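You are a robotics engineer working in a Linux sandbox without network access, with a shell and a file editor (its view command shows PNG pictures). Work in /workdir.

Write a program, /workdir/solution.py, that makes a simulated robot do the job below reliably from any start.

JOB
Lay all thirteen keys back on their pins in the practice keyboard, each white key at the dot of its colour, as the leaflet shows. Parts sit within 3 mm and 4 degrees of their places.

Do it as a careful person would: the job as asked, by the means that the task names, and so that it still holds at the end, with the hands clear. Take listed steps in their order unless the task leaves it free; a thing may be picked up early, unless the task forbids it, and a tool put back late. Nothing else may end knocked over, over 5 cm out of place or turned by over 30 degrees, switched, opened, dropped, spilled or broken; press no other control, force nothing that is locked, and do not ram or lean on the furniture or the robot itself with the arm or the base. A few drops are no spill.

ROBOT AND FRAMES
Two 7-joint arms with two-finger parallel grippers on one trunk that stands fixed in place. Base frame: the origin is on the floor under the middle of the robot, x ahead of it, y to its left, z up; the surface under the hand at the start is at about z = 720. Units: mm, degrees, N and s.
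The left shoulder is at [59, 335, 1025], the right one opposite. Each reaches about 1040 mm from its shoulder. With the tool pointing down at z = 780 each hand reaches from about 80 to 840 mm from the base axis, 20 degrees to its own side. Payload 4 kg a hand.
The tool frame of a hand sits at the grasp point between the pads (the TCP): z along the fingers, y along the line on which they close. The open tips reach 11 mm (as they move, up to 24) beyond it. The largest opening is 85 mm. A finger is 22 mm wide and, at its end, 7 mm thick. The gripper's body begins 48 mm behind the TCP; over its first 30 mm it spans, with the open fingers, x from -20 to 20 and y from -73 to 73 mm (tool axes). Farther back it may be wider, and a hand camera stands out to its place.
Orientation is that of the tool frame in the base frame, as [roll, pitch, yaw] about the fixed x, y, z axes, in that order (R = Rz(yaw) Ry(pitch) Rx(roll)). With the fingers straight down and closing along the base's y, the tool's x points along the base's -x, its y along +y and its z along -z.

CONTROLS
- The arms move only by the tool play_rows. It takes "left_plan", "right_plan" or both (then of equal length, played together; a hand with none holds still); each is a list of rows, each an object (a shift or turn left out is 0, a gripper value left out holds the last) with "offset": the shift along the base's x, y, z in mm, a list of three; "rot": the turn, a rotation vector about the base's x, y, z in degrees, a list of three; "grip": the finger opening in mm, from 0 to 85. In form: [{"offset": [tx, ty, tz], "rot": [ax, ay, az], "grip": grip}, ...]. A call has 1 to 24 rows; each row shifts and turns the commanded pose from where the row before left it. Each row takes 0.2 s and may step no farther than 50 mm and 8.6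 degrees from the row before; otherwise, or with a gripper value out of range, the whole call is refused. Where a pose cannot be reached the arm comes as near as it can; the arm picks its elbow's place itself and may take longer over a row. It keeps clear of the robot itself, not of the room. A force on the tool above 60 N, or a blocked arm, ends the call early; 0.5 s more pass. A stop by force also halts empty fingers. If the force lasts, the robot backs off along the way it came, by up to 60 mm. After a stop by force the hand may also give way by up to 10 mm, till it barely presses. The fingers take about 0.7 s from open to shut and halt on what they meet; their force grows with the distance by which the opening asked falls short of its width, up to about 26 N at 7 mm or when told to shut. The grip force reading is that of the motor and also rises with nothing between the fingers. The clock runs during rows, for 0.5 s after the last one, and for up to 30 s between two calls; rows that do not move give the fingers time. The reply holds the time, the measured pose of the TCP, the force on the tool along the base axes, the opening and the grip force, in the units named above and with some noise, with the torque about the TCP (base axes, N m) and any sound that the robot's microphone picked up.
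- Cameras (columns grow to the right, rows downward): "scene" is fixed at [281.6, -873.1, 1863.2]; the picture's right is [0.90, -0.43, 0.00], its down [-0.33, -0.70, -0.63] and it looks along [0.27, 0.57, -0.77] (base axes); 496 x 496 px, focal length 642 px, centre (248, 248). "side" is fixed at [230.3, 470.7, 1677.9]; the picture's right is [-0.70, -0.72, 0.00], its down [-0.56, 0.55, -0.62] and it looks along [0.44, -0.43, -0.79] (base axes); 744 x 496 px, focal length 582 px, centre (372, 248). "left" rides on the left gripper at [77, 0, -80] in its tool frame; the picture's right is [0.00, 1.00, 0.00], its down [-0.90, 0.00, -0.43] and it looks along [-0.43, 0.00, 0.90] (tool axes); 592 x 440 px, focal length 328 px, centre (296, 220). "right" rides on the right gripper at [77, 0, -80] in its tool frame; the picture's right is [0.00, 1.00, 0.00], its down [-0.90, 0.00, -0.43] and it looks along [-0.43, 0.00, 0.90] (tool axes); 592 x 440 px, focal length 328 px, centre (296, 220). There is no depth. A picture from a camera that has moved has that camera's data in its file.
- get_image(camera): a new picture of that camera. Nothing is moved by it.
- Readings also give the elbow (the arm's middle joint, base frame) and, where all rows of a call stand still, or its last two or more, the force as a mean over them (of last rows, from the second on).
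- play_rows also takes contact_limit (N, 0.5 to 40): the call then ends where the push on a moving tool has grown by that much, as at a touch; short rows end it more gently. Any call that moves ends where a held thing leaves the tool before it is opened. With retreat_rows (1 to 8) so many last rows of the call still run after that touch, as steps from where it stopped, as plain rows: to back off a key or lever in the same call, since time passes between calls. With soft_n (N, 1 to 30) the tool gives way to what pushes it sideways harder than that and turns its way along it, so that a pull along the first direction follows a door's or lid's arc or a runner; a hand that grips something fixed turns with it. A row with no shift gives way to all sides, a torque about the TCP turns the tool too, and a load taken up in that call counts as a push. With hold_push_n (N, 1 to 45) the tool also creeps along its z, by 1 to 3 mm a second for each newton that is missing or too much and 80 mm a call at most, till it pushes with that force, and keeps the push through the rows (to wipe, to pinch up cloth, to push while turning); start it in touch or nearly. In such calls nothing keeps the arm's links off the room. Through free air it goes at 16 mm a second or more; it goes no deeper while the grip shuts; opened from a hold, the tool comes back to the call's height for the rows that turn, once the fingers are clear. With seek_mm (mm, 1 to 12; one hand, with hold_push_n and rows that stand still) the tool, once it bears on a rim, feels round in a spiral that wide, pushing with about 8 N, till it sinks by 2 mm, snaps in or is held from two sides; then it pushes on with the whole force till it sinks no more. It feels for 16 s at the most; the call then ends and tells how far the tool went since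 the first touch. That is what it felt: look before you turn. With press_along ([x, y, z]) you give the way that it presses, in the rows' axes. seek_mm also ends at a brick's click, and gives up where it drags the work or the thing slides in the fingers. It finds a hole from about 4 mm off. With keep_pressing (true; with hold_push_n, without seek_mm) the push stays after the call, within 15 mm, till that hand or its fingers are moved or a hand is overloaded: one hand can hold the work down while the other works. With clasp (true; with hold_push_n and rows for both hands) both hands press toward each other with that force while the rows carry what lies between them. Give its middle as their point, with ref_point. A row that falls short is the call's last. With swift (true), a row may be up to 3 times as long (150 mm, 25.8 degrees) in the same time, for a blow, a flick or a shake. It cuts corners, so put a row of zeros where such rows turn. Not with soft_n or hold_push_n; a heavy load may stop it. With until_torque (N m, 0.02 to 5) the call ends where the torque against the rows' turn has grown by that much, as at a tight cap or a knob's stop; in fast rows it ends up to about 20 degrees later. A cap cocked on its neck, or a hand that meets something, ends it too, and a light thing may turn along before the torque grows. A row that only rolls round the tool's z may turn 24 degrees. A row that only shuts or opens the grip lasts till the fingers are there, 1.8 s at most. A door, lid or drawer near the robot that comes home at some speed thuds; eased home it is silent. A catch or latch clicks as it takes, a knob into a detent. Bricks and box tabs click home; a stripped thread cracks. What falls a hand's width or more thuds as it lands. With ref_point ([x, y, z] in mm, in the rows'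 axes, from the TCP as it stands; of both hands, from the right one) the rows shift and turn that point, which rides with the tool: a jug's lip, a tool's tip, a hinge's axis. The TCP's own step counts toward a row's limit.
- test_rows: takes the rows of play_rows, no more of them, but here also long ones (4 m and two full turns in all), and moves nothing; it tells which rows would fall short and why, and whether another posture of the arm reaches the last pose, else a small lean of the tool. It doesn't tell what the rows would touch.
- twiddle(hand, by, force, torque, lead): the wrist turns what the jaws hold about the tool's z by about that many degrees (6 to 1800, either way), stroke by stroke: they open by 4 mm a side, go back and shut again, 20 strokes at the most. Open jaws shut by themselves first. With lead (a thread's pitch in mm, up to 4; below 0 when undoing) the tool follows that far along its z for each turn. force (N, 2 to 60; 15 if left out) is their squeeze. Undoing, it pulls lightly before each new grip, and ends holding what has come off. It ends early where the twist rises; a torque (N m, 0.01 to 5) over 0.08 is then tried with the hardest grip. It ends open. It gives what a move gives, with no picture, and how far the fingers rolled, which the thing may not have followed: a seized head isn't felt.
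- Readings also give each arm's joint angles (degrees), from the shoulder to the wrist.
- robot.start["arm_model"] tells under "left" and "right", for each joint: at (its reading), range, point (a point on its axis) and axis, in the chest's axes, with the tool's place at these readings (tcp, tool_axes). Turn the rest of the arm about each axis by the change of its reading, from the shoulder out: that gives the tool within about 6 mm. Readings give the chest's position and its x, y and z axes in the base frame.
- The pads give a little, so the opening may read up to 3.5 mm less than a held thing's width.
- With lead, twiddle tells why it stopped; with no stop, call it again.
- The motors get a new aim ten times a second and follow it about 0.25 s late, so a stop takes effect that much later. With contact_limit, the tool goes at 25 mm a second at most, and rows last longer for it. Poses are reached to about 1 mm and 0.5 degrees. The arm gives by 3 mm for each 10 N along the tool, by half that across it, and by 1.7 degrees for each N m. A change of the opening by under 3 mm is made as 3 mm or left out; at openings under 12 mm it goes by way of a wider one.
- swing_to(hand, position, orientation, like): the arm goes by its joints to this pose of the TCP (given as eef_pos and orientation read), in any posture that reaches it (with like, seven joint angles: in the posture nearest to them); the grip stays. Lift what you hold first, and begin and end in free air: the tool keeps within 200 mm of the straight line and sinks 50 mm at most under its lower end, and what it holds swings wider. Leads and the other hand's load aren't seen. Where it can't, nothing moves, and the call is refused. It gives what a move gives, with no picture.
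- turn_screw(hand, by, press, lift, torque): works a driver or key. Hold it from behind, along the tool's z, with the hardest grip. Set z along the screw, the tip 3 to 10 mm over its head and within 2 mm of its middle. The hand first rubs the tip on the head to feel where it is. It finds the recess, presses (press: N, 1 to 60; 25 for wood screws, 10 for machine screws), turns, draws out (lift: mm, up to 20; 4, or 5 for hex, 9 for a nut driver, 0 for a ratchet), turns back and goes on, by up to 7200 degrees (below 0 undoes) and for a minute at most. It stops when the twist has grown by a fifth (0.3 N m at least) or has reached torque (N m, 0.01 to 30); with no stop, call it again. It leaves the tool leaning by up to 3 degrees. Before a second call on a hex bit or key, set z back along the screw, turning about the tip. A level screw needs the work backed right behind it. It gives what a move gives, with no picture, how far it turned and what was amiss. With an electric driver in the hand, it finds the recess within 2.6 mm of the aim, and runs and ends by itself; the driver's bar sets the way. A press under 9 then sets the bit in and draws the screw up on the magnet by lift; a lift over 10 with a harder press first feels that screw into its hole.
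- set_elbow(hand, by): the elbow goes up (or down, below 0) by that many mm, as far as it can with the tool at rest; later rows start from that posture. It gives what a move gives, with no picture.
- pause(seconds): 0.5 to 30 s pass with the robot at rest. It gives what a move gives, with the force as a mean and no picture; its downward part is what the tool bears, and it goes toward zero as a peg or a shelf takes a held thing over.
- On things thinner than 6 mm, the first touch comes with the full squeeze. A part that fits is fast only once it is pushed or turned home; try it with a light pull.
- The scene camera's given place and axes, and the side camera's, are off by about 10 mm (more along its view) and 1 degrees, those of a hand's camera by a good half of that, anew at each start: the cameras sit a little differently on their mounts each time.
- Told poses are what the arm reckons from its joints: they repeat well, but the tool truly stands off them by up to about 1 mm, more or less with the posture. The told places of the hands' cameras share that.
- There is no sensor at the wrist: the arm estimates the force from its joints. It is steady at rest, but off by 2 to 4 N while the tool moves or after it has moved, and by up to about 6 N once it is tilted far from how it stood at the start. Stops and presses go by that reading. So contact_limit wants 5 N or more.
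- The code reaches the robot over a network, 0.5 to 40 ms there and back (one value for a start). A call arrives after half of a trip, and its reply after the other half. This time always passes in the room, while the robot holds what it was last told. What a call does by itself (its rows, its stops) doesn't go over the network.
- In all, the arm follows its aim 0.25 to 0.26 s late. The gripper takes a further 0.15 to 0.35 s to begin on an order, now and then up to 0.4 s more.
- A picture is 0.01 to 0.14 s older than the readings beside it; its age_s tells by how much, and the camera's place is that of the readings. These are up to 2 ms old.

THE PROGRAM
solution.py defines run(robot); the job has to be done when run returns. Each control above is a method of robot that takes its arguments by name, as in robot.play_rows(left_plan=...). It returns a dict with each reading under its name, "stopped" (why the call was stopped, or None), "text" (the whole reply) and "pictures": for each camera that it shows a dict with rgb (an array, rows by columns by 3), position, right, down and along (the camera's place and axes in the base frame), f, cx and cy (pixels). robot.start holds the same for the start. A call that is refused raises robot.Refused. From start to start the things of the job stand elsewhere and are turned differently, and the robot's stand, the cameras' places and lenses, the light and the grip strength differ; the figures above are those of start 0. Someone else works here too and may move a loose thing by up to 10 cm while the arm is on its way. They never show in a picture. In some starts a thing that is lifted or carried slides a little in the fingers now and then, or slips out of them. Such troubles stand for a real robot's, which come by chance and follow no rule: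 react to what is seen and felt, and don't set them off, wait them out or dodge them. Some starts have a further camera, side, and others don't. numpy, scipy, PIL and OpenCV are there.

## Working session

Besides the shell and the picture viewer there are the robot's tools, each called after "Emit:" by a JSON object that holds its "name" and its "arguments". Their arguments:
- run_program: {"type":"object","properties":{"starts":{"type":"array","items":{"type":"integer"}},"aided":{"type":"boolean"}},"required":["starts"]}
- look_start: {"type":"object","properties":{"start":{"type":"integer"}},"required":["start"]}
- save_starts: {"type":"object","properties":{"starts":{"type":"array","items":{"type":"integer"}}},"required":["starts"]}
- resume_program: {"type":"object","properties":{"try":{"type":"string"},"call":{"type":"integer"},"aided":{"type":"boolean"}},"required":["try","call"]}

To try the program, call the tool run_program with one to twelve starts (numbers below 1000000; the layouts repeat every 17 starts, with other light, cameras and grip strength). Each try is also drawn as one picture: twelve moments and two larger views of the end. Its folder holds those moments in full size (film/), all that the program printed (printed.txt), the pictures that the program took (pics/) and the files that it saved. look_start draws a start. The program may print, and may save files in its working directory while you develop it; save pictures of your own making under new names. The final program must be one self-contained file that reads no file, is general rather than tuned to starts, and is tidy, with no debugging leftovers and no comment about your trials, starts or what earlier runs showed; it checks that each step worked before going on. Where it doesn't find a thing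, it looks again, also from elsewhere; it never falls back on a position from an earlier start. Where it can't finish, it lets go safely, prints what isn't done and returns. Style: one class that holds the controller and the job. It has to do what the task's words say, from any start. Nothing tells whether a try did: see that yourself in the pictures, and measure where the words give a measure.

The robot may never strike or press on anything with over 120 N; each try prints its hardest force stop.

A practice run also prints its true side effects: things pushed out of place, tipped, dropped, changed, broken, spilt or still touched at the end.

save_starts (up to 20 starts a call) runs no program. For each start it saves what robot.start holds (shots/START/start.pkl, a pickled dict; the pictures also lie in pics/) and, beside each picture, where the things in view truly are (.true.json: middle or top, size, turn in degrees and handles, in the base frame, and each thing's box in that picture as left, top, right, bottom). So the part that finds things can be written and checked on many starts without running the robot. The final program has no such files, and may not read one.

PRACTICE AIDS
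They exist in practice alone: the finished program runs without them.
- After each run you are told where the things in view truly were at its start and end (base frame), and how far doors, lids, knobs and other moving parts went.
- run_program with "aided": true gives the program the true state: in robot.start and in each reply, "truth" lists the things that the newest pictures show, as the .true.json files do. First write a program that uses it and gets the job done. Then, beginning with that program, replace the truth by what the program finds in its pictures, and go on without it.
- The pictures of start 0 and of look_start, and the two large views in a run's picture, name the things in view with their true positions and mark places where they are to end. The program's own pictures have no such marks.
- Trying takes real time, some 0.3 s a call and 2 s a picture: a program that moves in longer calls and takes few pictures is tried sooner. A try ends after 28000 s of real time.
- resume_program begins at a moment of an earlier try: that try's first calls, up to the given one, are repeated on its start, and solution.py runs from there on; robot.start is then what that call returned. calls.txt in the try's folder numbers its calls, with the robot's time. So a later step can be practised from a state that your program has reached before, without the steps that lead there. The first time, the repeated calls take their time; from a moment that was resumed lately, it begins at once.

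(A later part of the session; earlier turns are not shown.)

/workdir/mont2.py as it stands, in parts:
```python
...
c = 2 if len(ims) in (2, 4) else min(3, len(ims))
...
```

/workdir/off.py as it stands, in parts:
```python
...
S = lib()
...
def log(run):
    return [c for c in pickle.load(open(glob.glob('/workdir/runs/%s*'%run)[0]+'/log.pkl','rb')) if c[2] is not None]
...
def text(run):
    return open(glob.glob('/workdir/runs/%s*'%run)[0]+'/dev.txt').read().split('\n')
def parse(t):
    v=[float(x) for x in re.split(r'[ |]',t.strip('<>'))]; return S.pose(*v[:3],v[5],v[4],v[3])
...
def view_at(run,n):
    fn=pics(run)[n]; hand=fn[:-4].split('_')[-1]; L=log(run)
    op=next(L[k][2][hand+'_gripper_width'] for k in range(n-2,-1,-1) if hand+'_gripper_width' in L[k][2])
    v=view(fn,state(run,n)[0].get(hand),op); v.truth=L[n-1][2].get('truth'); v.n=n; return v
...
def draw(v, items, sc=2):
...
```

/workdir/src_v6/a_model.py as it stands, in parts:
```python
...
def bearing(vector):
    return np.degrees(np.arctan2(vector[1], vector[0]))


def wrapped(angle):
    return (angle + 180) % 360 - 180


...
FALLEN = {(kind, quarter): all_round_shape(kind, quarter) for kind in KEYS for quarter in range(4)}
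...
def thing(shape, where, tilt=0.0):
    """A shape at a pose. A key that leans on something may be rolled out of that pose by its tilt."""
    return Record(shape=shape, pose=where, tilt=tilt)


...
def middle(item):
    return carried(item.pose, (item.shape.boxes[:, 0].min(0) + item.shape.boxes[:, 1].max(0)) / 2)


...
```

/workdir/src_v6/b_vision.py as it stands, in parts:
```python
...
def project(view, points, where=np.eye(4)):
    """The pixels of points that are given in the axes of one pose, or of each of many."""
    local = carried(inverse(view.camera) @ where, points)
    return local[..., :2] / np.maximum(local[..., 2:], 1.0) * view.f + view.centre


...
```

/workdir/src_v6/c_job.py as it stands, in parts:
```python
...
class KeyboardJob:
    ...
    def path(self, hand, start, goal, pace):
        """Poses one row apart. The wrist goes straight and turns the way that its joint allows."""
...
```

```bash
cd /workdir; python3 seq.py 017; grep -n "" runs/017_start100/dev.txt | tail -45 | cut -c1-230
```

```text
017_start100 s12 L1 SLIP L5 |185:k relay1^ L3 |288:A s2 relay0 s2 relay1^-337 |355:A relay0 s3 |403:A drag0 relay0 L2 SLIP roll1 L1 NONE519 relay1 roll1-561 roll1-575 roll1-592 roll1-606 roll1-620 roll1-634 roll1-654 roll1-668 roll1-682 roll1-696 s2 roll1-724 roll1-738 roll1-752 roll1-766 roll1-786 .
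017_start85 s4 L2 |91:D drag0 L1 |142:k L1 relay0 L1 |219:F relay1^ relay1 roll1 L1 drag0 L1 |358:G relay0^ SLIP L2 SLIP SLIP L1 drag3 relay1 relay3 roll3-543 roll3-551 roll3-559 roll3-567 roll3-575 roll3-583 roll3-591 roll3-599 roll3-607 s4 roll3 L3 .
017_start87 s4 L1 |58:k relay3^ |98:k relay0 |130:k relay1^ L1 |189:D relay0^ L1 SLIP L3 roll3 L2 roll1-366 roll1-378 roll1-390 roll1 L2 roll3-461 roll3-471 roll3 L3 .
017_start89 s3 |36:lowC relay0 roll3-70 relay0 L1 |121:k relay0 |157:k L3 relay0 |250:E relay0 L1 lay-293 L1 drag0 relay0 L7 .
017_start92 s3 |51:lowC relay0^ L3 |158:k relay3^ L4 |300:G s8 relay0^ |389:G relay3^ roll3-427 roll3 L3 roll3-513 roll3 L3 .
017_start95 s3 L4 |129:E drag0 relay0 |169:E relay3^ roll3 L4 |307:k relay0^ L1 |370:A drag0 drag0 drag0 drag0 drag0 drag0 drag0 drag0 drag0 relay0 L4 .
017_start97 s3 |47:lowC drag0 relay0 L4 relay0 L6 |303:k |317:k roll1-331 roll1-339 roll1-347 roll1-355 roll1-365 roll1 |397:k roll1 L3 .
017_start99 s3 |50:lowC SLIP L6 |194:k drag0^-214 drag0^ relay0^ L4 |345:k |359:k L3 .
418:#713 t1399 frame_in(view713, <511.5 -415.4 720.0|-0.0 0.0 -37.1>) -> <512.1 -416.3 720.0|-0.0 0.0 -37.1> s=0.94 n=518
419:#713 t1399 sits(view713, 10) -> False s=-0.38 n=58 [-0.03  0.05 -3.41 -0.04 -0.23 -0.31]
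420:#713 t1399 inspect(range(0, 13)) -> False 
421:   fallen [715, 717, 719]: ['black'] -> black/1<661.4 -278.1 717.8|1.7 -1.8 -37.8> s=0.95 n=105 merit 0.82 (6s)
422:#719 t1407 search_at([ 660.41 -230.59  720.  ], True) -> None missing []; black/1(649,-277,-38)
423:#719 t1407 survey() -> None missing []; black/1(649,-277,-38)
424:#719 t1407 next_action() -> [roll black/1<661.3 -278.3 723.5|0.0 -1.8 -37.8> plan(right c=32.1 tip=[  0. -12.   9.] 180.0 -48.0 90.0>)] 
425:#722 t1424 swing(right, <642.9 -300.7 910.0|177.3 -48.0 54.2>) -> True 
426:#724 t1426 approach(black/1<661.3 -278.3 723.5|0.0 -1.8 -37.8>, plan(right c=32.1 tip=[  0. -12.   9.] 180.0 -48.0 90.0>)) -> False s=0.64 n=44
427:#724 t1426 take(black/1<661.3 -278.3 723.5|0.0 -1.8 -37.8>, plan(right c=32.1 tip=[  0. -12.   9.] 180.0 -48.0 90.0>)) -> False s=0.64 n=44 w=26.4 q=[-21.9, 46.6, -4.3, 103.7, -79.6, 42.3, 140.5]
428:#724 t1426 roll(black/1<661.3 -278.3 723.5|0.0 -1.8 -37.8>, plan(right c=32.1 tip=[  0. -12.   9.] 180.0 -48.0 90.0>)) -> False 
429:   fallen [726, 728, 730]: ['black'] -> black/1<661.3 -277.3 717.4|2.6 -2.0 -37.9> s=0.96 n=102 merit 0.79 (6s)
430:#730 t1436 search_at([ 649.28 -277.15  720.  ]) -> None missing []; black/1(649,-276,-38)
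431:#730 t1436 next_action() -> [roll black/1<661.2 -277.6 723.9|0.0 -2.0 -37.9> plan(right c=27.4 tip=[  0. -12.   9.] 180.0 -48.0 90.0>)] 
432:   STOP #736 stopped in row 7 (right hand): the force on the tool changed by as much as was asked; the 
433:#736 t1454 move(right, <637.2 -304.3 748.7|177.0 -48.0 54.0>) -> False at <637.0 -305.3 758.1|176.8 -48.0 54.3> q=[-24.8, 56.4, -7.8, 104.2, -88.6, 38.4, 156.0] F=[0.4, -1.8, -1.3]
434:#738 t1456 take(black/1<658.3 -278.9 723.8|0.0 -2.0 -38.2>, plan(right c=27.4 tip=[  0. -12.   9.] 180.0 -48.0 90.0>)) -> False s=0.76 n=84 w=26.4 q=[-24.2, 49.9, -7.1, 105.3, -83.6, 39.4, 147.5]
435:#738 t1456 roll(black/1<658.3 -278.9 723.8|0.0 -2.0 -38.2>, plan(right c=27.4 tip=[  0. -12.   9.] 180.0 -48.0 90.0>)) -> False 
436:   fallen [740, 742, 744]: ['black'] -> black/1<661.5 -277.6 716.8|1.9 -1.7 -37.8> s=0.96 n=102 merit 0.81 (6s)
437:#744 t1467 search_at([ 649.12 -276.42  720.  ]) -> None missing []; black/1(649,-277,-38)
438:#744 t1467 next_action() -> [roll black/1<661.4 -277.8 723.3|0.0 -1.7 -37.8> plan(right c=27.9 tip=[  0. -12.   9.] 180.0 -48.0 90.0>)] 
439:   STOP #750 stopped in row 7 (right hand): the force on the tool changed by as much as was asked; the 
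440:#750 t1484 move(right, <638.4 -304.7 748.2|177.4 -48.0 53.8>) -> False at <638.5 -305.4 758.7|176.9 -47.6 53.9> q=[-18.1, 55.6, 1.9, 104.3, -92.1, 45.1, 155.1] F=[1.8, -1.3, 0.3]
441:#752 t1487 take(black/1<659.3 -279.1 723.3|0.0 -1.7 -38.1>, plan(right c=27.9 tip=[  0. -12.   9.] 180.0 -48.0 90.0>)) -> False s=0.80 n=85 w=25.6 q=[-17.7, 49.4, 2.7, 104.9, -86.4, 46.3, 147.0]
442:#752 t1487 roll(black/1<659.3 -279.1 723.3|0.0 -1.7 -38.1>, plan(right c=27.9 tip=[  0. -12.   9.] 180.0 -48.0 90.0>)) -> False 
443:   fallen [754, 756, 758]: ['black'] -> black/1<661.2 -277.4 717.8|2.0 -1.9 -37.9> s=0.96 n=102 merit 0.83 (5s)
444:#758 t1498 search_at([ 649.39 -276.69  720.  ]) -> None missing []; black/1(649,-276,-38)
445:#758 t1498 next_action() -> [roll black/1<661.1 -277.6 723.7|0.0 -1.9 -37.9> plan(right c=22.8 tip=[  0. -12.   9.] 180.0 -48.0 90.0>)] 
446:   STOP #764 stopped in row 7 (right hand): the force on the tool changed by as much as was asked; the 
447:#764 t1514 move(right, <637.9 -304.5 748.5|177.1 -48.0 53.9>) -> False at <637.7 -305.2 758.2|176.9 -47.7 53.9> q=[-14.8, 55.8, 6.9, 104.6, -94.1, 48.9, 155.2] F=[-0.9, -2.0, 0.3]
448:#766 t1517 take(black/1<659.0 -279.1 723.7|0.0 -1.9 -38.2>, plan(right c=22.8 tip=[  0. -12.   9.] 180.0 -48.0 90.0>)) -> False s=0.76 n=77 w=26.4 q=[-14.3, 49.5, 7.8, 105.1, -88.2, 49.6, 147.5]
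449:#766 t1517 roll(black/1<659.0 -279.1 723.7|0.0 -1.9 -38.2>, plan(right c=22.8 tip=[  0. -12.   9.] 180.0 -48.0 90.0>)) -> False 
450:#769 t1526 swing(right, <581.5 -282.8 983.9|180.0 -25.0 5.2>) -> True 
451:   fallen [771, 773, 775]: ['black'] -> black/1<661.1 -277.1 717.7|2.7 -1.9 -37.9> s=0.96 n=102 merit 0.81 (6s)
452:#775 t1534 search_at([ 649.05 -276.43  720.  ]) -> None missing []; black/1(649,-276,-38)
453:#775 t1534 next_action() -> [roll black/1<660.9 -277.3 723.7|-0.0 -1.9 -37.9> plan(right c=31.9 tip=[  0. -12.   9.] 180.0 -48.0 90.0>)] 
454:#778 t1552 swing(right, <642.4 -299.7 910.0|177.2 -48.0 54.2>) -> True 
455:   STOP #784 stopped in row 6 (right hand): the force on the tool changed by as much as was asked; the 
456:#784 t1558 move(right, <637.9 -304.4 748.5|177.2 -48.0 53.9>) -> False at <638.0 -304.3 759.9|176.9 -48.0 54.0> q=[-23.8, 56.1, -6.5, 104.2, -89.2, 39.2, 155.6] F=[0.2, -3.4, -1.1]
457:#786 t1561 take(black/1<658.9 -279.0 723.6|0.0 -1.9 -38.2>, plan(right c=31.9 tip=[  0. -12.   9.] 180.0 -48.0 90.0>)) -> False s=0.69 n=80 w=26.4 q=[-23.2, 49.5, -5.6, 105.0, -83.5, 40.6, 146.9]
458:#786 t1561 roll(black/1<658.9 -279.0 723.6|0.0 -1.9 -38.2>, plan(right c=31.9 tip=[  0. -12.   9.] 180.0 -48.0 90.0>)) -> False 
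459:   fallen [788, 790, 792]: ['black'] -> black/1<661.4 -277.5 717.3|2.2 -2.0 -37.9> s=0.96 n=102 merit 0.80 (6s)
460:#792 t1572 search_at([ 648.88 -276.2   720.  ]) -> None missing []; black/1(649,-277,-38)
461:#795 t1594 swing(right, <152.2 -673.8 1003.1|180.0 -10.0 -75.0>) -> True 
462:real 2081 s, cpu 427 s, sim 1594 s
```

```bash
cd /workdir && cat mont2.py; cat > tmp/t41.py <<'E'
import sys; sys.path.insert(0,'/workdir')
from off import *
r=sys.argv[1]; kind,q=sys.argv[2].split('/'); P=parse(sys.argv[3]); ims=[]
for n in map(int,sys.argv[4:]):
    v=view_at(r,n); k=S.thing(S.FALLEN[kind,int(q)],P)
    im=draw(v,[k],2); c=(S.project(v,S.middle(k)[None])[0]*2).astype(int)
    x0=int(np.clip(c[0]-300,0,im.shape[1]-600)); y0=int(np.clip(c[1]-250,0,im.shape[0]-500)); ims.append(im[y0:y0+500,x0:x0+600])
    print(n,[(t['name'],t['centre'],t['yaw'],t['tilt']) for t in v.truth if np.linalg.norm(S.middle(k)-t['centre'])<30])
Image.fromarray(np.hstack(ims)).save('tmp/m.png')
E
python3 tmp/t41.py 017_start100 black/1 '<661.2 -277.4 717.8|2.0 -1.9 -37.9>' 754 760 762; grep -n calibrate runs/017_start100/dev.txt
```

```text
"""mont2.py RUN n1 n2 ...: montage of a run's pictures by dev call number"""
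import sys, cv2, numpy as np
from off import pics
P = pics(sys.argv[1]); ims = []
for n in sys.argv[2:]:
    im = cv2.imread(P[int(n)]); cv2.putText(im, n, (5, 20), 0, 0.7, (0, 0, 255), 2); ims.append(im)
c = 2 if len(ims) in (2, 4) else min(3, len(ims))
while len(ims) % c: ims.append(ims[0] * 0)
cv2.imwrite('/workdir/tmp/m.png', np.vstack([np.hstack(ims[i:i + c]) for i in range(0, len(ims), c)]))
754 [('black key', [649.0, -278.0, 726.0], 40.0, 90)]
760 [('black key', [649.0, -278.0, 726.0], 40.0, 90)]
762 [('black key', [649.0, -278.0, 726.0], 40.0, 90)]
5:#18 t38 calibrate(right) -> True [ 5.3   2.77 -1.85 -0.41  0.11 -1.07] <511.3 -416.0 720.0|0.0 0.0 -37.1>
```

View /workdir/tmp/m.png

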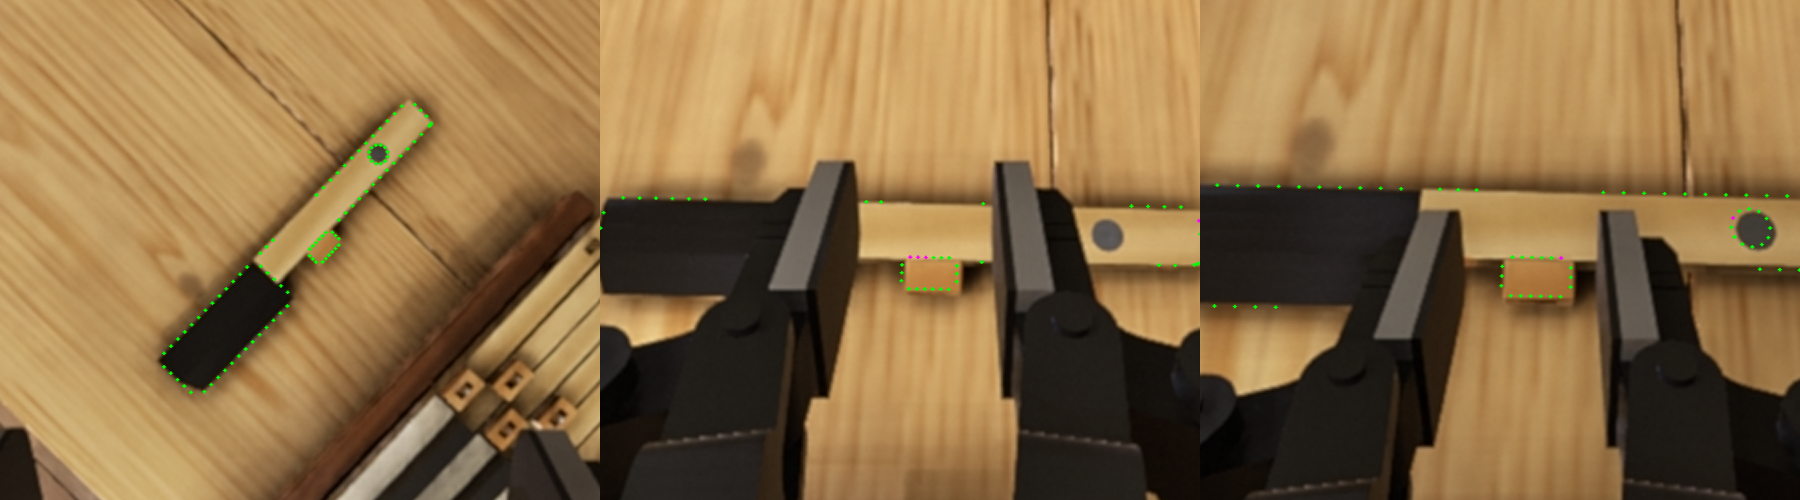

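```bash
cd /workdir && cat seg.sh; ./seg.sh 017_start85 530 552 200; ./seg.sh 017_start85 606 660 200 | grep -v search_at | grep -v sits; echo; ./seg.sh 017_start97 318 340 200;  ./seg.sh 017_start97 356 385 200
```

```text
#!/bin/bash
# seg.sh RUN FROM TO [width]: the log between two call numbers
awk -v a=$2 -v b=$3 '{ if (match($0,/#[0-9]+/)) n=substr($0,RSTART+1,RLENGTH-1)+0; if (n>=a && n<=b) print }' runs/$1*/dev.txt | sed -E 's/\.[0-9]([ |>])/\1/g; s/ t[0-9]+ / /; s/next_action\(\) -> //' | cut -c1-${4:-200}
#532 set_down(left, <673 112 720|0 0 -6>) -> True 
#532 relay(black/3<705 121 721|-0 -0 -6>, plan(left c=9 tip=[25.  0.  5.] 180 -15 0>)) -> True 
   fallen [534, 536, 538]: ['black'] -> black/3<675 112 719|1 -0 -6> s=0.86 n=109 merit 0.85 (7s)
#538 search_at([665.52 119.49 720.  ]) -> None missing []; high C/0(679,-316,-3) B/0(646,200,0) black/3(666,120,-6)
#538 [roll black/3<675 112 721|0 -0 -6> plan(left c=11 tip=[ 0. 10. 10.] 180 -55 -90>)] 
#541 swing(left, <677 141 910|-178 -55 -97>) -> True 
#543 approach(black/3<675 112 721|0 -0 -6>, plan(left c=11 tip=[ 0. 10. 10.] 180 -55 -90>)) -> False s=0.54 n=36
#543 take(black/3<675 112 721|0 -0 -6>, plan(left c=11 tip=[ 0. 10. 10.] 180 -55 -90>)) -> False s=0.54 n=36 w=26 q=[-7.2, 66.8, -3.5, 57.9, -51.8, 77.3, 124.5]
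#543 roll(black/3<675 112 721|0 -0 -6>, plan(left c=11 tip=[ 0. 10. 10.] 180 -55 -90>)) -> False 
   fallen [545, 547, 549]: ['black'] -> black/3<674 112 719|1 -0 -6> s=0.86 n=103 merit 0.85 (6s)
#549 search_at([665.66 119.74 720.  ]) -> None missing []; high C/0(679,-316,-3) B/0(646,200,0) black/3(666,120,-6)
#549 [roll black/3<674 112 721|0 -0 -6> plan(left c=11 tip=[ 0. 10. 10.] 180 -55 -90>)] 
#551 approach(black/3<674 112 721|0 -0 -6>, plan(left c=11 tip=[ 0. 10. 10.] 180 -55 -90>)) -> False s=0.59 n=36
#551 take(black/3<674 112 721|0 -0 -6>, plan(left c=11 tip=[ 0. 10. 10.] 180 -55 -90>)) -> False s=0.59 n=36 w=25 q=[-9.3, 66.9, -8.3, 58.2, -48.3, 75.3, 123.3]
#551 roll(black/3<674 112 721|0 -0 -6>, plan(left c=11 tip=[ 0. 10. 10.] 180 -55 -90>)) -> False 
   fallen [553, 555, 557]: ['black'] -> black/3<675 112 719|2 -0 -6> s=0.83 n=105 merit 0.81 (6s)
#607 approach(black/3<675 112 721|0 -0 -6>, plan(left c=14 tip=[ 0. 10. 10.] 180 -55 -90>)) -> False s=0.64 n=38
#607 take(black/3<675 112 721|0 -0 -6>, plan(left c=14 tip=[ 0. 10. 10.] 180 -55 -90>)) -> False s=0.64 n=38 w=25 q=[-24.6, 77.3, -53.7, 57.1, -2.6, 64.5, 100.7]
#607 roll(black/3<675 112 721|0 -0 -6>, plan(left c=14 tip=[ 0. 10. 10.] 180 -55 -90>)) -> False 
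   fallen [609, 611, 613]: ['black'] -> black/3<675 112 719|0 -0 -6> s=0.86 n=103 merit 0.86 (6s)
#616 frame_in(view616, <653 -42 720|0 0 -6>) -> <653 -42 720|-0 0 -6> s=0.95 n=526
#616 locate_frame(right, [653.28 -42  720.  ]) -> True <653 -42 720|0 0 -6>
#618 frame_in(view618, <653 -42 720|0 0 -6>) -> <653 -42 720|-0 0 -6> s=0.95 n=530
#620 frame_in(view620, <653 -42 720|-0 0 -6>) -> <653 -42 720|-0 0 -6> s=0.94 n=428
#622 frame_in(view622, <653 -42 720|-0 0 -6>) -> <653 -42 720|-0 0 -6> s=0.96 n=510
#622 inspect(range(0, 13)) -> False 
   fallen [624, 626, 628]: ['black'] -> black/1<489 -145 773|30 -5 50> s=0.32 n=62 merit 0.28 (4s)
   fallen [624, 626, 628]: ['B'] -> B/2<448 -164 742|0 0 43> s=0.08 n=99 merit 0.00 (4s)
   fallen [630, 632, 634]: ['black'] -> black/0<772 -252 749|24 -3 -84> s=0.30 n=65 merit 0.28 (3s)
   fallen [630, 632, 634]: ['B'] -> B/1<696 -315 744|28 -7 -4> s=0.24 n=134 merit 0.24 (4s)
   fallen [637, 639, 641]: ['black'] -> black/3<674 111 719|-2 -1 -6> s=0.84 n=108 merit 0.79 (5s)
#641 survey() -> None missing []; high C/0(680,-316,-3) B/0(646,200,0) black/3(665,119,-6)
#641 [roll black/3<674 111 721|0 -1 -6> plan(left c=16 tip=[ 0. 12.  9.] 180 -48 -90>)] 
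#648 take(black/3<674 112 721|0 -1 -6>, plan(left c=16 tip=[ 0. 12.  9.] 180 -48 -90>)) -> True s=0.85 n=87 w=18 q=[-21.3, 80.8, -48.1, 57.5, 0.5, 58.1, 102.2]
#652 roll(black/3<674 112 721|0 -1 -6>, plan(left c=16 tip=[ 0. 12.  9.] 180 -48 -90>)) -> True 
#654 [lay{'place': 10} black/0<675 118 720|-0 -0 -5> s=1.00 n=79 plan(left c=21 tip=[39.  0.  9.] 180 -35 0>)] 

#319 frame_in(view319, <692 -121 720|-0 0 -1>) -> <692 -121 720|-0 0 -1> s=0.91 n=526
#319 sits(view319, 10) -> False s=-0.10 n=76 [-0.17 -0.67  5.23  0.26 -0.89 -0.39]
#321 frame_in(view321, <692 -121 720|-0 0 -1>) -> <692 -120 720|-0 0 -2> s=0.90 n=395
#321 sits(view321, 10) -> False s=0.05 n=72 [-0  -1.03 -0.03  0.38  0.03 -1 ]
#323 frame_in(view323, <692 -120 720|-0 0 -2>) -> <692 -120 720|-0 0 -2> s=0.93 n=489
#323 sits(view323, 10) -> False s=0.08 n=73 [-0.12 -0.52  2.88  0   0.64 -1.08]
#323 inspect([10]) -> False 
#323 lay(black/0<733 -291 720|-0 -0 -5> s=1.00 n=91, plan(right c=17 tip=[27.  0.  6.] 180 -15 0>)) -> False 
   fallen [325, 327, 329]: ['black'] -> black/1<727 -262 720|0 -0 6> s=0.67 n=117 merit 0.67 (6s)
#329 search_at([ 725.99 -219.95  720.  ]) -> None missing []; high C/0(675,-365,-0) B/0(692,140,-0) black/1(718,-271,7)
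#329 [roll black/1<727 -262 721|0 -0 6> plan(right c=21 tip=[  0. -19.   5.] 180 20 -90>)] 
#331 approach(black/1<727 -262 721|0 -0 6>, plan(right c=21 tip=[  0. -19.   5.] 180 20 -90>)) -> False s=0.63 n=135
#331 take(black/1<727 -262 721|0 -0 6>, plan(right c=21 tip=[  0. -19.   5.] 180 20 -90>)) -> False s=0.63 n=135 w=25 q=[-3.4, 64.1, 7.0, 40.7, -26.1, 80.9, -70.7]
#331 roll(black/1<727 -262 721|0 -0 6>, plan(right c=21 tip=[  0. -19.   5.] 180 20 -90>)) -> False 
   fallen [333, 335, 337]: ['black'] -> black/1<727 -261 720|7 -0 7> s=0.70 n=121 merit 0.68 (6s)
#337 search_at([ 718.01 -270.59  720.  ]) -> None missing []; high C/0(675,-365,-0) B/0(692,140,-0) black/1(718,-270,7)
#337 [roll black/1<727 -262 720|-0 -0 7> plan(right c=24 tip=[  0. -19.   5.] 180 20 -90>)] 
#339 approach(black/1<727 -262 720|-0 -0 7>, plan(right c=24 tip=[  0. -19.   5.] 180 20 -90>)) -> False s=0.61 n=135
#339 take(black/1<727 -262 720|-0 -0 7>, plan(right c=24 tip=[  0. -19.   5.] 180 20 -90>)) -> False s=0.61 n=135 w=25 q=[-2.9, 64.5, 8.4, 39.8, -27.2, 81.9, -70.6]
#339 roll(black/1<727 -262 720|-0 -0 7>, plan(right c=24 tip=[  0. -19.   5.] 180 20 -90>)) -> False 
   fallen [341, 343, 345]: ['black'] -> black/1<726 -264 723|5 1 8> s=0.77 n=121 merit 0.77 (7s)
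#361 search_at([ 718.31 -270.14  720.  ]) -> None missing []; high C/0(675,-365,-0) B/0(692,140,-0) black/1(719,-272,8)
#361 [roll black/1<728 -263 726|0 -3 7> plan(right c=24 tip=[  0. -12.   9.] 180 -48 90>)] 
#365 approach(black/1<728 -264 726|-0 -3 8>, plan(right c=24 tip=[  0. -12.   9.] 180 -48 90>)) -> False s=0.63 n=85
#365 take(black/1<728 -264 726|-0 -3 8>, plan(right c=24 tip=[  0. -12.   9.] 180 -48 90>)) -> False s=0.63 n=85 w=25 q=[-22.7, 86.9, -50.6, 21.8, 4.9, 91.1, 109.5]
#365 roll(black/1<728 -264 726|-0 -3 8>, plan(right c=24 tip=[  0. -12.   9.] 180 -48 90>)) -> False 
   fallen [367, 369, 371]: ['black'] -> black/1<727 -263 720|-4 -1 6> s=0.74 n=113 merit 0.69 (6s)
#371 search_at([ 718.57 -271.67  720.  ]) -> None missing []; high C/0(675,-365,-0) B/0(692,140,-0) black/1(718,-271,7)
#371 [roll black/1<727 -263 723|0 -1 6> plan(right c=23 tip=[  0. -12.   9.] 180 -48 90>)] 
#378 take(black/1<727 -264 723|-0 -1 8>, plan(right c=23 tip=[  0. -12.   9.] 180 -48 90>)) -> True s=0.70 n=86 w=18 q=[-20.9, 91.7, -52.1, 17.4, 7.6, 91.4, 110.1]
#382 roll(black/1<727 -264 723|-0 -1 8>, plan(right c=23 tip=[  0. -12.   9.] 180 -48 90>)) -> True 
#385 search_at([ 718.32 -265.55  720.  ]) -> None missing []; black/0(719,-265,5) high C/0(675,-365,-0) B/0(692,140,-0)
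#385 [lay{'place': 10} black/0<728 -264 720|0 -0 4> s=1.00 n=91 plan(right c=35 tip=[-47.   0.  11.] 180 -5 0>)] 
```

```bash
cd /workdir && cat > tmp/t42.py <<'E'
import sys; sys.path.insert(0,'/workdir')
from off import *
E=[]
for run in sorted(glob.glob('runs/01[5-9]*')+glob.glob('runs/02*')):
    r=os.path.basename(run)
    for l in text(r):
        m=re.search(r'#(\d+) .*calibrate\((\w+)\) -> True \[(.*)\] (<.*>)',l)
        if m:
            n=int(m.group(1)); f=parse(m.group(4)); t=[t for t in log(r)[n-1][2]['truth'] if t['name']=='keyboard frame'][0]
            E.append((f[0,3]-t['centre'][0],f[1,3]-t['centre'][1],S.wrapped(S.bearing(f[:2,0])-90-t['yaw']),*map(float,m.group(3).split())))
E=np.array(E); print(len(E),E.mean(0),E.std(0),np.abs(E).max(0),np.corrcoef(E[:,2],E[:,8])[0,1]); print(t)
E
python3 tmp/t42.py
```

```text
44 [-0.29  0.02  0.02 -0.19  0.35  1.16  0.11 -0.07 -0.02] [0.65 0.55 0.57 3.56 3.56 7.4  0.32 0.27 0.64] [ 2.4   1.3   1.3   6.58  8.84 17.8   0.64  0.53  1.83] -0.7934833134112569
{'name': 'keyboard frame', 'centre': [682.0, -99.0, 750.0], 'size': [220.0, 288.0, 60.0], 'yaw': -87.0, 'tilt': 0, 'foot_top_z': [720.0, 780.0]}
```

```bash
cd /workdir && python3 tmp/t41.py 017_start85 black/3 '<675.3 112.4 720|0 0 -6.3>' 538 542 543; cp tmp/m.png tmp/m1.png;  python3 tmp/t41.py 017_start97 black/1 '<727.5 -262.5 720|0 0 6.8>' 329 331 365;  python3 -c "
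from PIL import Image; import numpy as np
Image.fromarray(np.vstack([np.array(Image.open('tmp/m1.png')),np.array(Image.open('tmp/m.png'))])).save('tmp/m.png')"; grep -h "approach(" runs/01[2-7]*/dev.txt | sed -E 's/.*approach\(([^<]*)<.*-> False/\1/' | sed -E 's/^[^/]*\///' | sort | tr '\n' ';'
```

```text
538 [('black key', [666.0, 120.0, 726.0], 96.0, 90)]
329 [('black key', [718.0, -270.0, 726.0], 86.0, 90)]
331 [('black key', [718.0, -270.0, 726.0], 86.0, 90)]
365 [('black key', [718.0, -270.0, 726.0], 86.0, 90)]
0 s=0.00 n=11;0 s=0.00 n=14;0 s=0.08 n=63;0 s=0.14 n=67;0 s=0.14 n=89;0 s=0.16 n=48;0 s=0.18 n=49;0 s=0.18 n=77;0 s=0.19 n=110;0 s=0.20 n=75;0 s=0.21 n=71;0 s=0.25 n=71;0 s=0.28 n=72;0 s=0.28 n=94;0 s=0.30 n=73;0 s=0.33 n=66;0 s=0.33 n=79;0 s=0.37 n=79;0 s=0.40 n=75;0 s=0.41 n=61;0 s=0.41 n=77;0 s=0.45 n=78;0 s=0.50 n=41;0 s=0.50 n=63;0 s=0.50 n=78;0 s=0.50 n=79;0 s=0.53 n=47;0 s=0.53 n=50;0 s=0.54 n=44;0 s=0.55 n=46;0 s=0.55 n=79;0 s=0.55 n=79;0 s=0.55 n=79;0 s=0.56 n=45;0 s=0.57 n=46;0 s=0.58 n=46;0 s=0.62 n=45;0 s=0.62 n=46;0 s=0.63 n=38;0 s=0.63 n=45;0 s=0.67 n=79;0 s=0.84 n=295;1 s=0.34 n=72;1 s=0.37 n=65;1 s=0.48 n=42;1 s=0.50 n=121;1 s=0.52 n=37;1 s=0.54 n=122;1 s=0.54 n=122;1 s=0.55 n=37;1 s=0.60 n=135;1 s=0.61 n=135;1 s=0.62 n=40;1 s=0.63 n=135;1 s=0.63 n=85;1 s=0.64 n=135;1 s=0.64 n=44;2 s=0.45 n=69;2 s=0.56 n=90;2 s=0.60 n=74;2 s=0.62 n=59;3 s=0.23 n=86;3 s=0.54 n=36;3 s=0.54 n=36;3 s=0.57 n=36;3 s=0.57 n=37;3 s=0.59 n=36;3 s=0.62 n=37;3 s=0.62 n=38;3 s=0.63 n=45;3 s=0.64 n=37;3 s=0.64 n=38;3 s=0.65 n=179;3 s=0.65 n=86;Traceback (most recent call last):
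  File "/workdir/tmp/t41.py", line 5, in <module>
    v=view_at(r,n); k=S.thing(S.FALLEN[kind,int(q)],P)
  File "/workdir/off.py", line 44, in view_at
    fn=pics(run)[n]; hand=fn[:-4].split('_')[-1]; L=log(run)
       ~~~~~~~~~^^^
KeyError: 542
```

```bash
cd /workdir && python3 tmp/t41.py 017_start85 black/3 '<675.3 112.4 720|0 0 -6.3>' 538 543 643; cp tmp/m.png tmp/m1.png;  python3 tmp/t41.py 017_start97 black/1 '<727.5 -262.5 720|0 0 6.8>' 329 331 365 >/dev/null;  python3 -c "
from PIL import Image; import numpy as np
Image.fromarray(np.vstack([np.array(Image.open('tmp/m1.png')),np.array(Image.open('tmp/m.png'))])).save('tmp/m.png')"
```

```text
538 [('black key', [666.0, 120.0, 726.0], 96.0, 90)]
543 [('black key', [666.0, 120.0, 726.0], 96.0, 90)]
643 [('black key', [666.0, 120.0, 726.0], 96.0, 90)]
```

View /workdir/tmp/m.png

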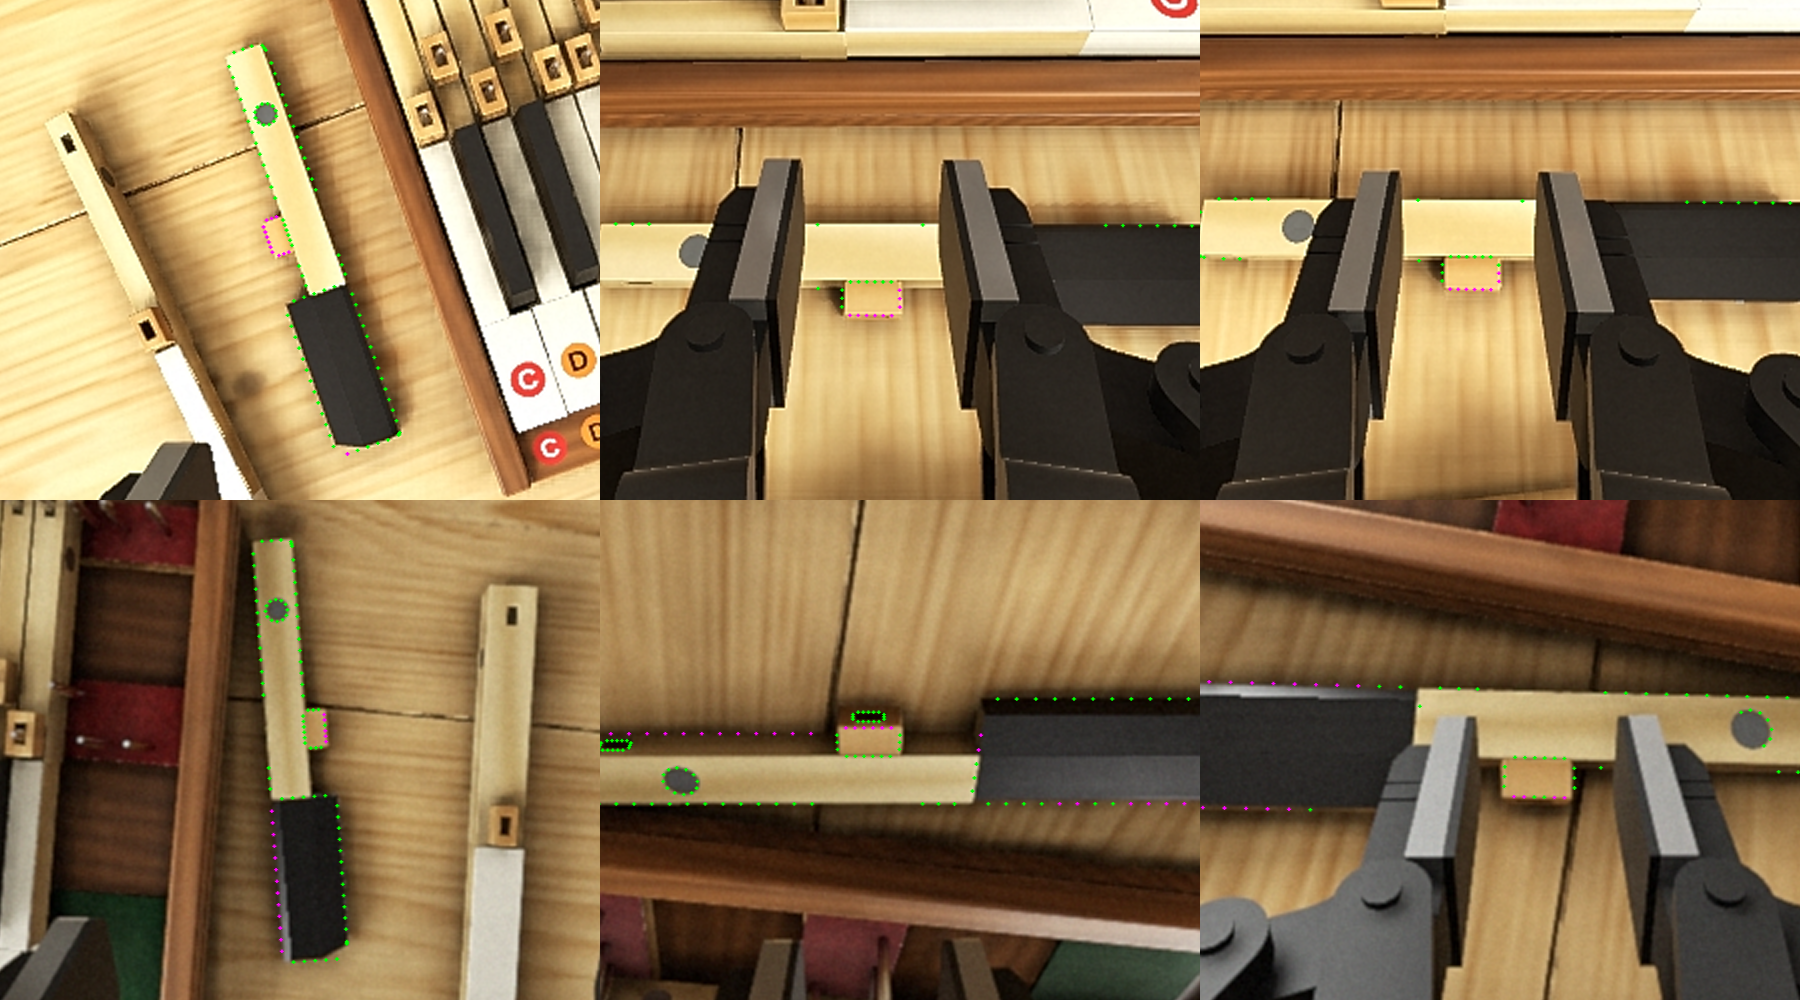

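```bash
cd /workdir && ./seg.sh 017_start87 358 379 190; ./seg.sh 017_start87 453 462 190; echo; ./seg.sh 017_start92 418 434 190;  ./seg.sh 017_start92 505 520 190; echo; ./seg.sh 017_start89 62 78 190; echo; ./seg.sh 017_start95 376 400 190
```

```text
#358 check_hold(left, view358) -> True s=1.00 n=56 w=12 F=[0.4, -2.4, -0.4] <41 0 27|180 -15 -0>
#358 on_pins(7, <515 530 763|0 0 42>) -> True 
#358 lower_onto_pins(left, 7) -> True 
#362 frame_in(view362, <489 521 720|0 0 42>) -> <489 521 720|-0 0 42> s=0.89 n=496
#362 sits(view362, 7) -> True s=1.00 n=120 [-0.14 -0.56  0.63  0.02  0.23  0.17]
#362 inspect([7]) -> True 
#362 lay(G/0<254 720 720|-0 0 46> s=1.00 n=115, plan(left c=19 tip=[48.  0.  6.] 180 -15 0>)) -> True 
#362 [roll black/1<216 773 722|0 -1 42> plan(left c=2 tip=[  0. -20.   4.] 180 15 -90>)] 
#366 approach(black/1<217 772 722|0 -1 41>, plan(left c=2 tip=[  0. -20.   4.] 180 15 -90>)) -> False s=0.54 n=122
#366 take(black/1<217 772 722|0 -1 41>, plan(left c=2 tip=[  0. -20.   4.] 180 15 -90>)) -> False s=0.54 n=122 w=25 q=[-52.0, 38.0, 8.4, 111.0, 19.8, 27.4, 89.4]
#366 roll(black/1<217 772 722|0 -1 41>, plan(left c=2 tip=[  0. -20.   4.] 180 15 -90>)) -> False 
   fallen [369, 371, 373]: ['black'] -> black/1<216 773 719|-1 -1 42> s=0.95 n=104 merit 0.92 (5s)
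#373 search_at([213.22 762.19 720.  ]) -> None missing []; high C/0(698,379,50) A/0(573,379,45) B/0(296,680,44) black/3(645,418,49) black/1(213,762,42)
#373 [roll black/1<216 774 722|0 -1 42> plan(left c=2 tip=[  0. -20.   4.] 180 15 -90>)] 
#378 approach(black/1<217 772 722|0 -1 41>, plan(left c=2 tip=[  0. -20.   4.] 180 15 -90>)) -> False s=0.54 n=122
#378 take(black/1<217 772 722|0 -1 41>, plan(left c=2 tip=[  0. -20.   4.] 180 15 -90>)) -> False s=0.54 n=122 w=25 q=[-54.7, 37.7, 4.9, 111.1, 23.5, 27.8, 86.1]
#378 roll(black/1<217 772 722|0 -1 41>, plan(left c=2 tip=[  0. -20.   4.] 180 15 -90>)) -> False 
   fallen [381, 383, 385]: ['black'] -> black/1<216 774 719|-0 -1 42> s=0.89 n=104 merit 0.87 (4s)
#454 frame_in(view454, <489 521 720|0 0 42>) -> <489 521 720|-0 0 42> s=0.90 n=520
#454 sits(view454, 9) -> True s=0.95 n=113 [ 0.35  0.    0.31 -0.21  0.04 -0.03]
#454 inspect([9]) -> True 
#454 lay(A/0<582 387 720|-0 -0 45> s=1.00 n=115, plan(left c=24 tip=[56.  0. 13.] 180 -15 0>)) -> True 
#454 [roll black/3<656 421 721|0 -0 49> plan(left c=19 tip=[ 0. 12.  9.] 180 -48 -90>)] 
#457 swing(left, <633 440 910|-179 -48 -41>) -> True 
#461 approach(black/3<656 421 721|0 -0 49>, plan(left c=19 tip=[ 0. 12.  9.] 180 -48 -90>)) -> False s=0.23 n=86
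#461 take(black/3<656 421 721|0 -0 49>, plan(left c=19 tip=[ 0. 12.  9.] 180 -48 -90>)) -> False s=0.23 n=86 w=26 q=[-36.3, 53.6, -4.2, 100.9, -79.7, 43.4, 145.0]
#461 roll(black/3<656 421 721|0 -0 49>, plan(left c=19 tip=[ 0. 12.  9.] 180 -48 -90>)) -> False 
   fallen [463, 465, 467]: ['black'] -> black/3<613 378 721|1 -1 50> s=0.87 n=96 merit 0.87 (4s)

#423 search_at([692.54 178.86 720.  ]) -> None missing []; high C/0(664,-239,3) A/0(700,-151,3) black/0(660,454,-3) B/0(715,262,3) black/3(702,-313,178) G/3(692,173,177)
#423 [roll G/3<678 179 722|0 0 177> plan(left c=3 tip=[ 0. 20.  4.] 180 15 90>)] 
#427 approach(G/3<679 178 722|0 0 177>, plan(left c=3 tip=[ 0. 20.  4.] 180 15 90>)) -> False s=0.65 n=179
#427 take(G/3<679 178 722|0 0 177>, plan(left c=3 tip=[ 0. 20.  4.] 180 15 90>)) -> False s=0.65 n=179 w=26 q=[15.1, 65.5, -22.6, 49.5, 35.6, 76.0, 55.1]
#427 roll(G/3<679 178 722|0 0 177>, plan(left c=3 tip=[ 0. 20.  4.] 180 15 90>)) -> False 
   fallen [429, 431, 433]: ['G'] -> G/3<678 179 722|1 0 177> s=0.91 n=133 merit 0.91 (6s)
#433 search_at([692.33 173.44 720.  ]) -> None missing []; high C/0(664,-239,3) A/0(700,-151,3) black/0(660,454,-3) B/0(715,262,3) black/3(702,-313,178) G/3(692,174,177)
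#433 [roll G/3<678 179 722|0 0 177> plan(left c=3 tip=[ 0. 20.  3.] 180 10 90>)] 
#508 frame_in(view508, <702 2 720|0 0 179>) -> <702 1 720|-0 0 178> s=0.95 n=505
#508 sits(view508, 9) -> True s=1.00 n=115 [ 0.39 -0.48  1   0.02 -0.23  0.07]
#508 inspect([9]) -> True 
#508 lay(A/0<714 -152 720|0 0 3> s=1.00 n=123, plan(right c=36 tip=[44.  0.  4.] 180 -5 0>)) -> True 
#508 [roll black/3<692 -306 723|0 -1 177> plan(right c=9 tip=[ 0. 12.  9.] 180 -48 -90>)] 
#511 swing(right, <666 -325 910|-177 -48 86>) -> True 
#513 approach(black/3<692 -306 723|0 -1 177>, plan(right c=9 tip=[ 0. 12.  9.] 180 -48 -90>)) -> False s=0.62 n=38
#513 take(black/3<692 -306 723|0 -1 177>, plan(right c=9 tip=[ 0. 12.  9.] 180 -48 -90>)) -> False s=0.62 n=38 w=25 q=[-20.8, 67.6, -0.6, 49.2, -44.1, 85.2, 120.0]
#513 roll(black/3<692 -306 723|0 -1 177>, plan(right c=9 tip=[ 0. 12.  9.] 180 -48 -90>)) -> False 
   fallen [515, 517, 519]: ['black'] -> black/3<691 -305 720|-4 -0 177> s=0.88 n=105 merit 0.85 (5s)
#519 search_at([ 702.29 -313.19  720.  ]) -> None missing []; high C/0(664,-239,3) B/0(715,262,3) black/3(701,-312,178)
#519 [roll black/3<691 -305 721|0 -0 177> plan(right c=9 tip=[ 0. 12.  9.] 180 -48 -90>)] 

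#65 take(low C/3<675 -330 720|-0 0 -43>, plan(right c=2 tip=[ 0. 20.  3.] 180 10 90>)) -> True s=0.74 n=182 w=18 q=[2.7, 67.2, -5.6, 48.8, 12.5, 71.9, 36.9]
#67 move(right, <665 -339 759|-180 -62 46>) -> False at <667 -339 768|180 -59 46> q=[-60.0, 83.8, -60.9, 98.5, 7.9, 8.9, 85.0] F=[3.3, 2.8, 17.1]
#70 move(right, <667 -339 811|180 -58 46>) -> False at <665 -339 801|179 -61 47> q=[-62.1, 83.0, -64.2, 99.6, 7.9, 10.6, 84.6] F=[6.0, -1.4, -0.5]
#70 roll(low C/3<675 -330 720|-0 0 -43>, plan(right c=2 tip=[ 0. 20.  3.] 180 10 90>)) -> False 
#72 search_at([ 662.47 -325.69  720.  ]) -> None missing []; E/0(611,-363,-50) low C/0(657,-330,-46) A/0(365,-541,-48) high C/0(349,-660,-46) black/0(642,-339,-47) black/0(767,-246,-49) blac
#72 [relay low C/0<670 -337 720|0 0 -45> s=1.00 n=123 plan(right c=15 tip=[96.  0.  3.] 180 0 180>)] 

   STOP #378 stopped in row 9 (right hand): the force on the tool changed by as much as was asked; the 
#378 move(right, <709 -95 757|180 -15 5>) -> False at <710 -95 766|-179 -15 5> q=[37.7, 61.3, 34.8, 68.7, -37.2, 44.9, 6.3] F=[0.5, 1.5, 0.5]
#379 stroke(right, <710 -103 766|-179 -15 5>) -> True <712 -101 766|-179 -15 5>[-0.3, 0.7, 6.3]
#380 move(right, <712 -101 816|-179 -15 5>) -> False at <711 -102 810|180 -15 5> q=[37.4, 57.5, 35.7, 68.0, -34.8, 48.9, 5.5] F=[1.4, 0.2, -1.0]
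#380 drag(A/0<740 -88 720|-0 -0 5> s=1.00 n=122, plan(right c=9 tip=[-26.  -4.  21.] 180 -15 0>)) -> True 
#382 search_at([727.48 -88.95 720.  ]) -> None missing []; high C/0(742,-210,3) A/0(728,-89,5) black/0(749,-319,3) B/0(645,278,5)
#382 [drag A/0<741 -89 720|0 -0 5> s=1.00 n=122 plan(right c=10 tip=[-26.  -4.  21.] 180 -15 0>)] 
   STOP #388 stopped in row 9 (right hand): the force on the tool changed by as much as was asked; the 
#388 move(right, <709 -95 757|180 -15 4>) -> False at <710 -95 765|180 -15 4> q=[37.5, 61.3, 34.4, 68.2, -36.4, 45.3, 5.3] F=[0.1, 1.8, 0.1]
#389 stroke(right, <710 -103 765|180 -15 4>) -> True <712 -102 766|-179 -15 4>[-1.2, 1.6, 6.9]
#390 move(right, <712 -102 816|-179 -15 4>) -> False at <710 -103 809|-179 -15 4> q=[37.1, 57.2, 35.0, 68.4, -34.2, 48.5, 5.0] F=[1.3, 0.3, -0.8]
#390 drag(A/0<740 -88 720|-0 -0 4> s=1.00 n=122, plan(right c=10 tip=[-26.  -4.  21.] 180 -15 0>)) -> True 
#392 search_at([727.52 -88.56 720.  ]) -> None missing []; high C/0(742,-210,3) A/0(727,-89,5) black/0(749,-319,3) B/0(645,278,5)
#392 [drag A/0<741 -89 720|-0 0 5> s=1.00 n=122 plan(right c=9 tip=[-26.  -4.  21.] 180 -15 0>)] 
   STOP #398 stopped in row 9 (right hand): the force on the tool changed by as much as was asked; the 
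#398 move(right, <709 -95 757|-180 -15 5>) -> False at <710 -95 766|179 -15 5> q=[37.3, 61.4, 33.9, 67.9, -35.6, 45.4, 5.4] F=[0.3, 0.5, 0.0]
#399 stroke(right, <711 -103 766|179 -15 5>) -> True <713 -99 766|-179 -15 5>[-1.1, 0.6, 8.6]
#400 move(right, <713 -99 816|-179 -15 5>) -> False at <711 -102 808|179 -15 5> q=[36.9, 57.6, 34.7, 67.3, -33.3, 49.1, 4.8] F=[1.9, 0.9, -1.3]
#400 drag(A/0<741 -88 720|0 -0 5> s=1.00 n=122, plan(right c=9 tip=[-26.  -4.  21.] 180 -15 0>)) -> True 
```

```bash
cd /workdir && ./seg.sh 017_start95 400 470 170 | grep -E "drag\(|stroke|relay\(" ; python3 mont2.py 017_start95 382 386; grep -h "drag(" runs/01[5-7]*/dev.txt | wc -l
```

```text
#400 drag(A/0<741 -88 720|0 -0 5> s=1.00 n=122, plan(right c=9 tip=[-26.  -4.  21.] 180 -15 0>)) -> True 
#409 stroke(right, <710 -103 766|-179 -14 4>) -> True <712 -102 766|-179 -15 4>[-0.6, 1.0, 9.0]
#410 drag(A/0<741 -88 720|0 -0 5> s=1.00 n=123, plan(right c=9 tip=[-26.  -4.  21.] 180 -15 0>)) -> True 
#419 stroke(right, <711 -102 766|179 -14 4>) -> True <712 -101 766|-179 -15 4>[-1.6, 1.6, 7.8]
#420 drag(A/0<741 -88 720|0 -0 4> s=1.00 n=123, plan(right c=11 tip=[-26.  -4.  21.] 180 -15 0>)) -> True 
#429 stroke(right, <711 -103 766|-180 -15 4>) -> True <713 -101 766|-179 -15 4>[0.4, -0.1, 8.1]
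#430 drag(A/0<741 -88 720|0 -0 5> s=1.00 n=122, plan(right c=11 tip=[-26.  -4.  21.] 180 -15 0>)) -> True 
#439 stroke(right, <711 -103 766|180 -14 4>) -> True <712 -102 766|-179 -15 4>[-0.4, 0.6, 8.1]
#440 drag(A/0<741 -88 720|-0 -0 4> s=1.00 n=123, plan(right c=10 tip=[-26.  -4.  21.] 180 -15 0>)) -> True 
#449 stroke(right, <642 -98 764|-179 0 93>) -> True <647 -98 763|179 -0 93>[4.2, -1.0, 8.0]
#450 drag(A/0<741 -88 720|-0 0 3> s=1.00 n=123, plan(right c=16 tip=[-26.  -4.  18.] 180 0 90>)) -> True 
#459 stroke(right, <642 -98 764|-179 -0 -86>) -> True <646 -97 764|-179 0 -86>[4.0, -0.8, 6.7]
#460 drag(A/0<692 -91 720|0 0 3> s=1.00 n=123, plan(right c=7 tip=[-26.  -4.  18.] 180 0 -90>)) -> True 
29
```

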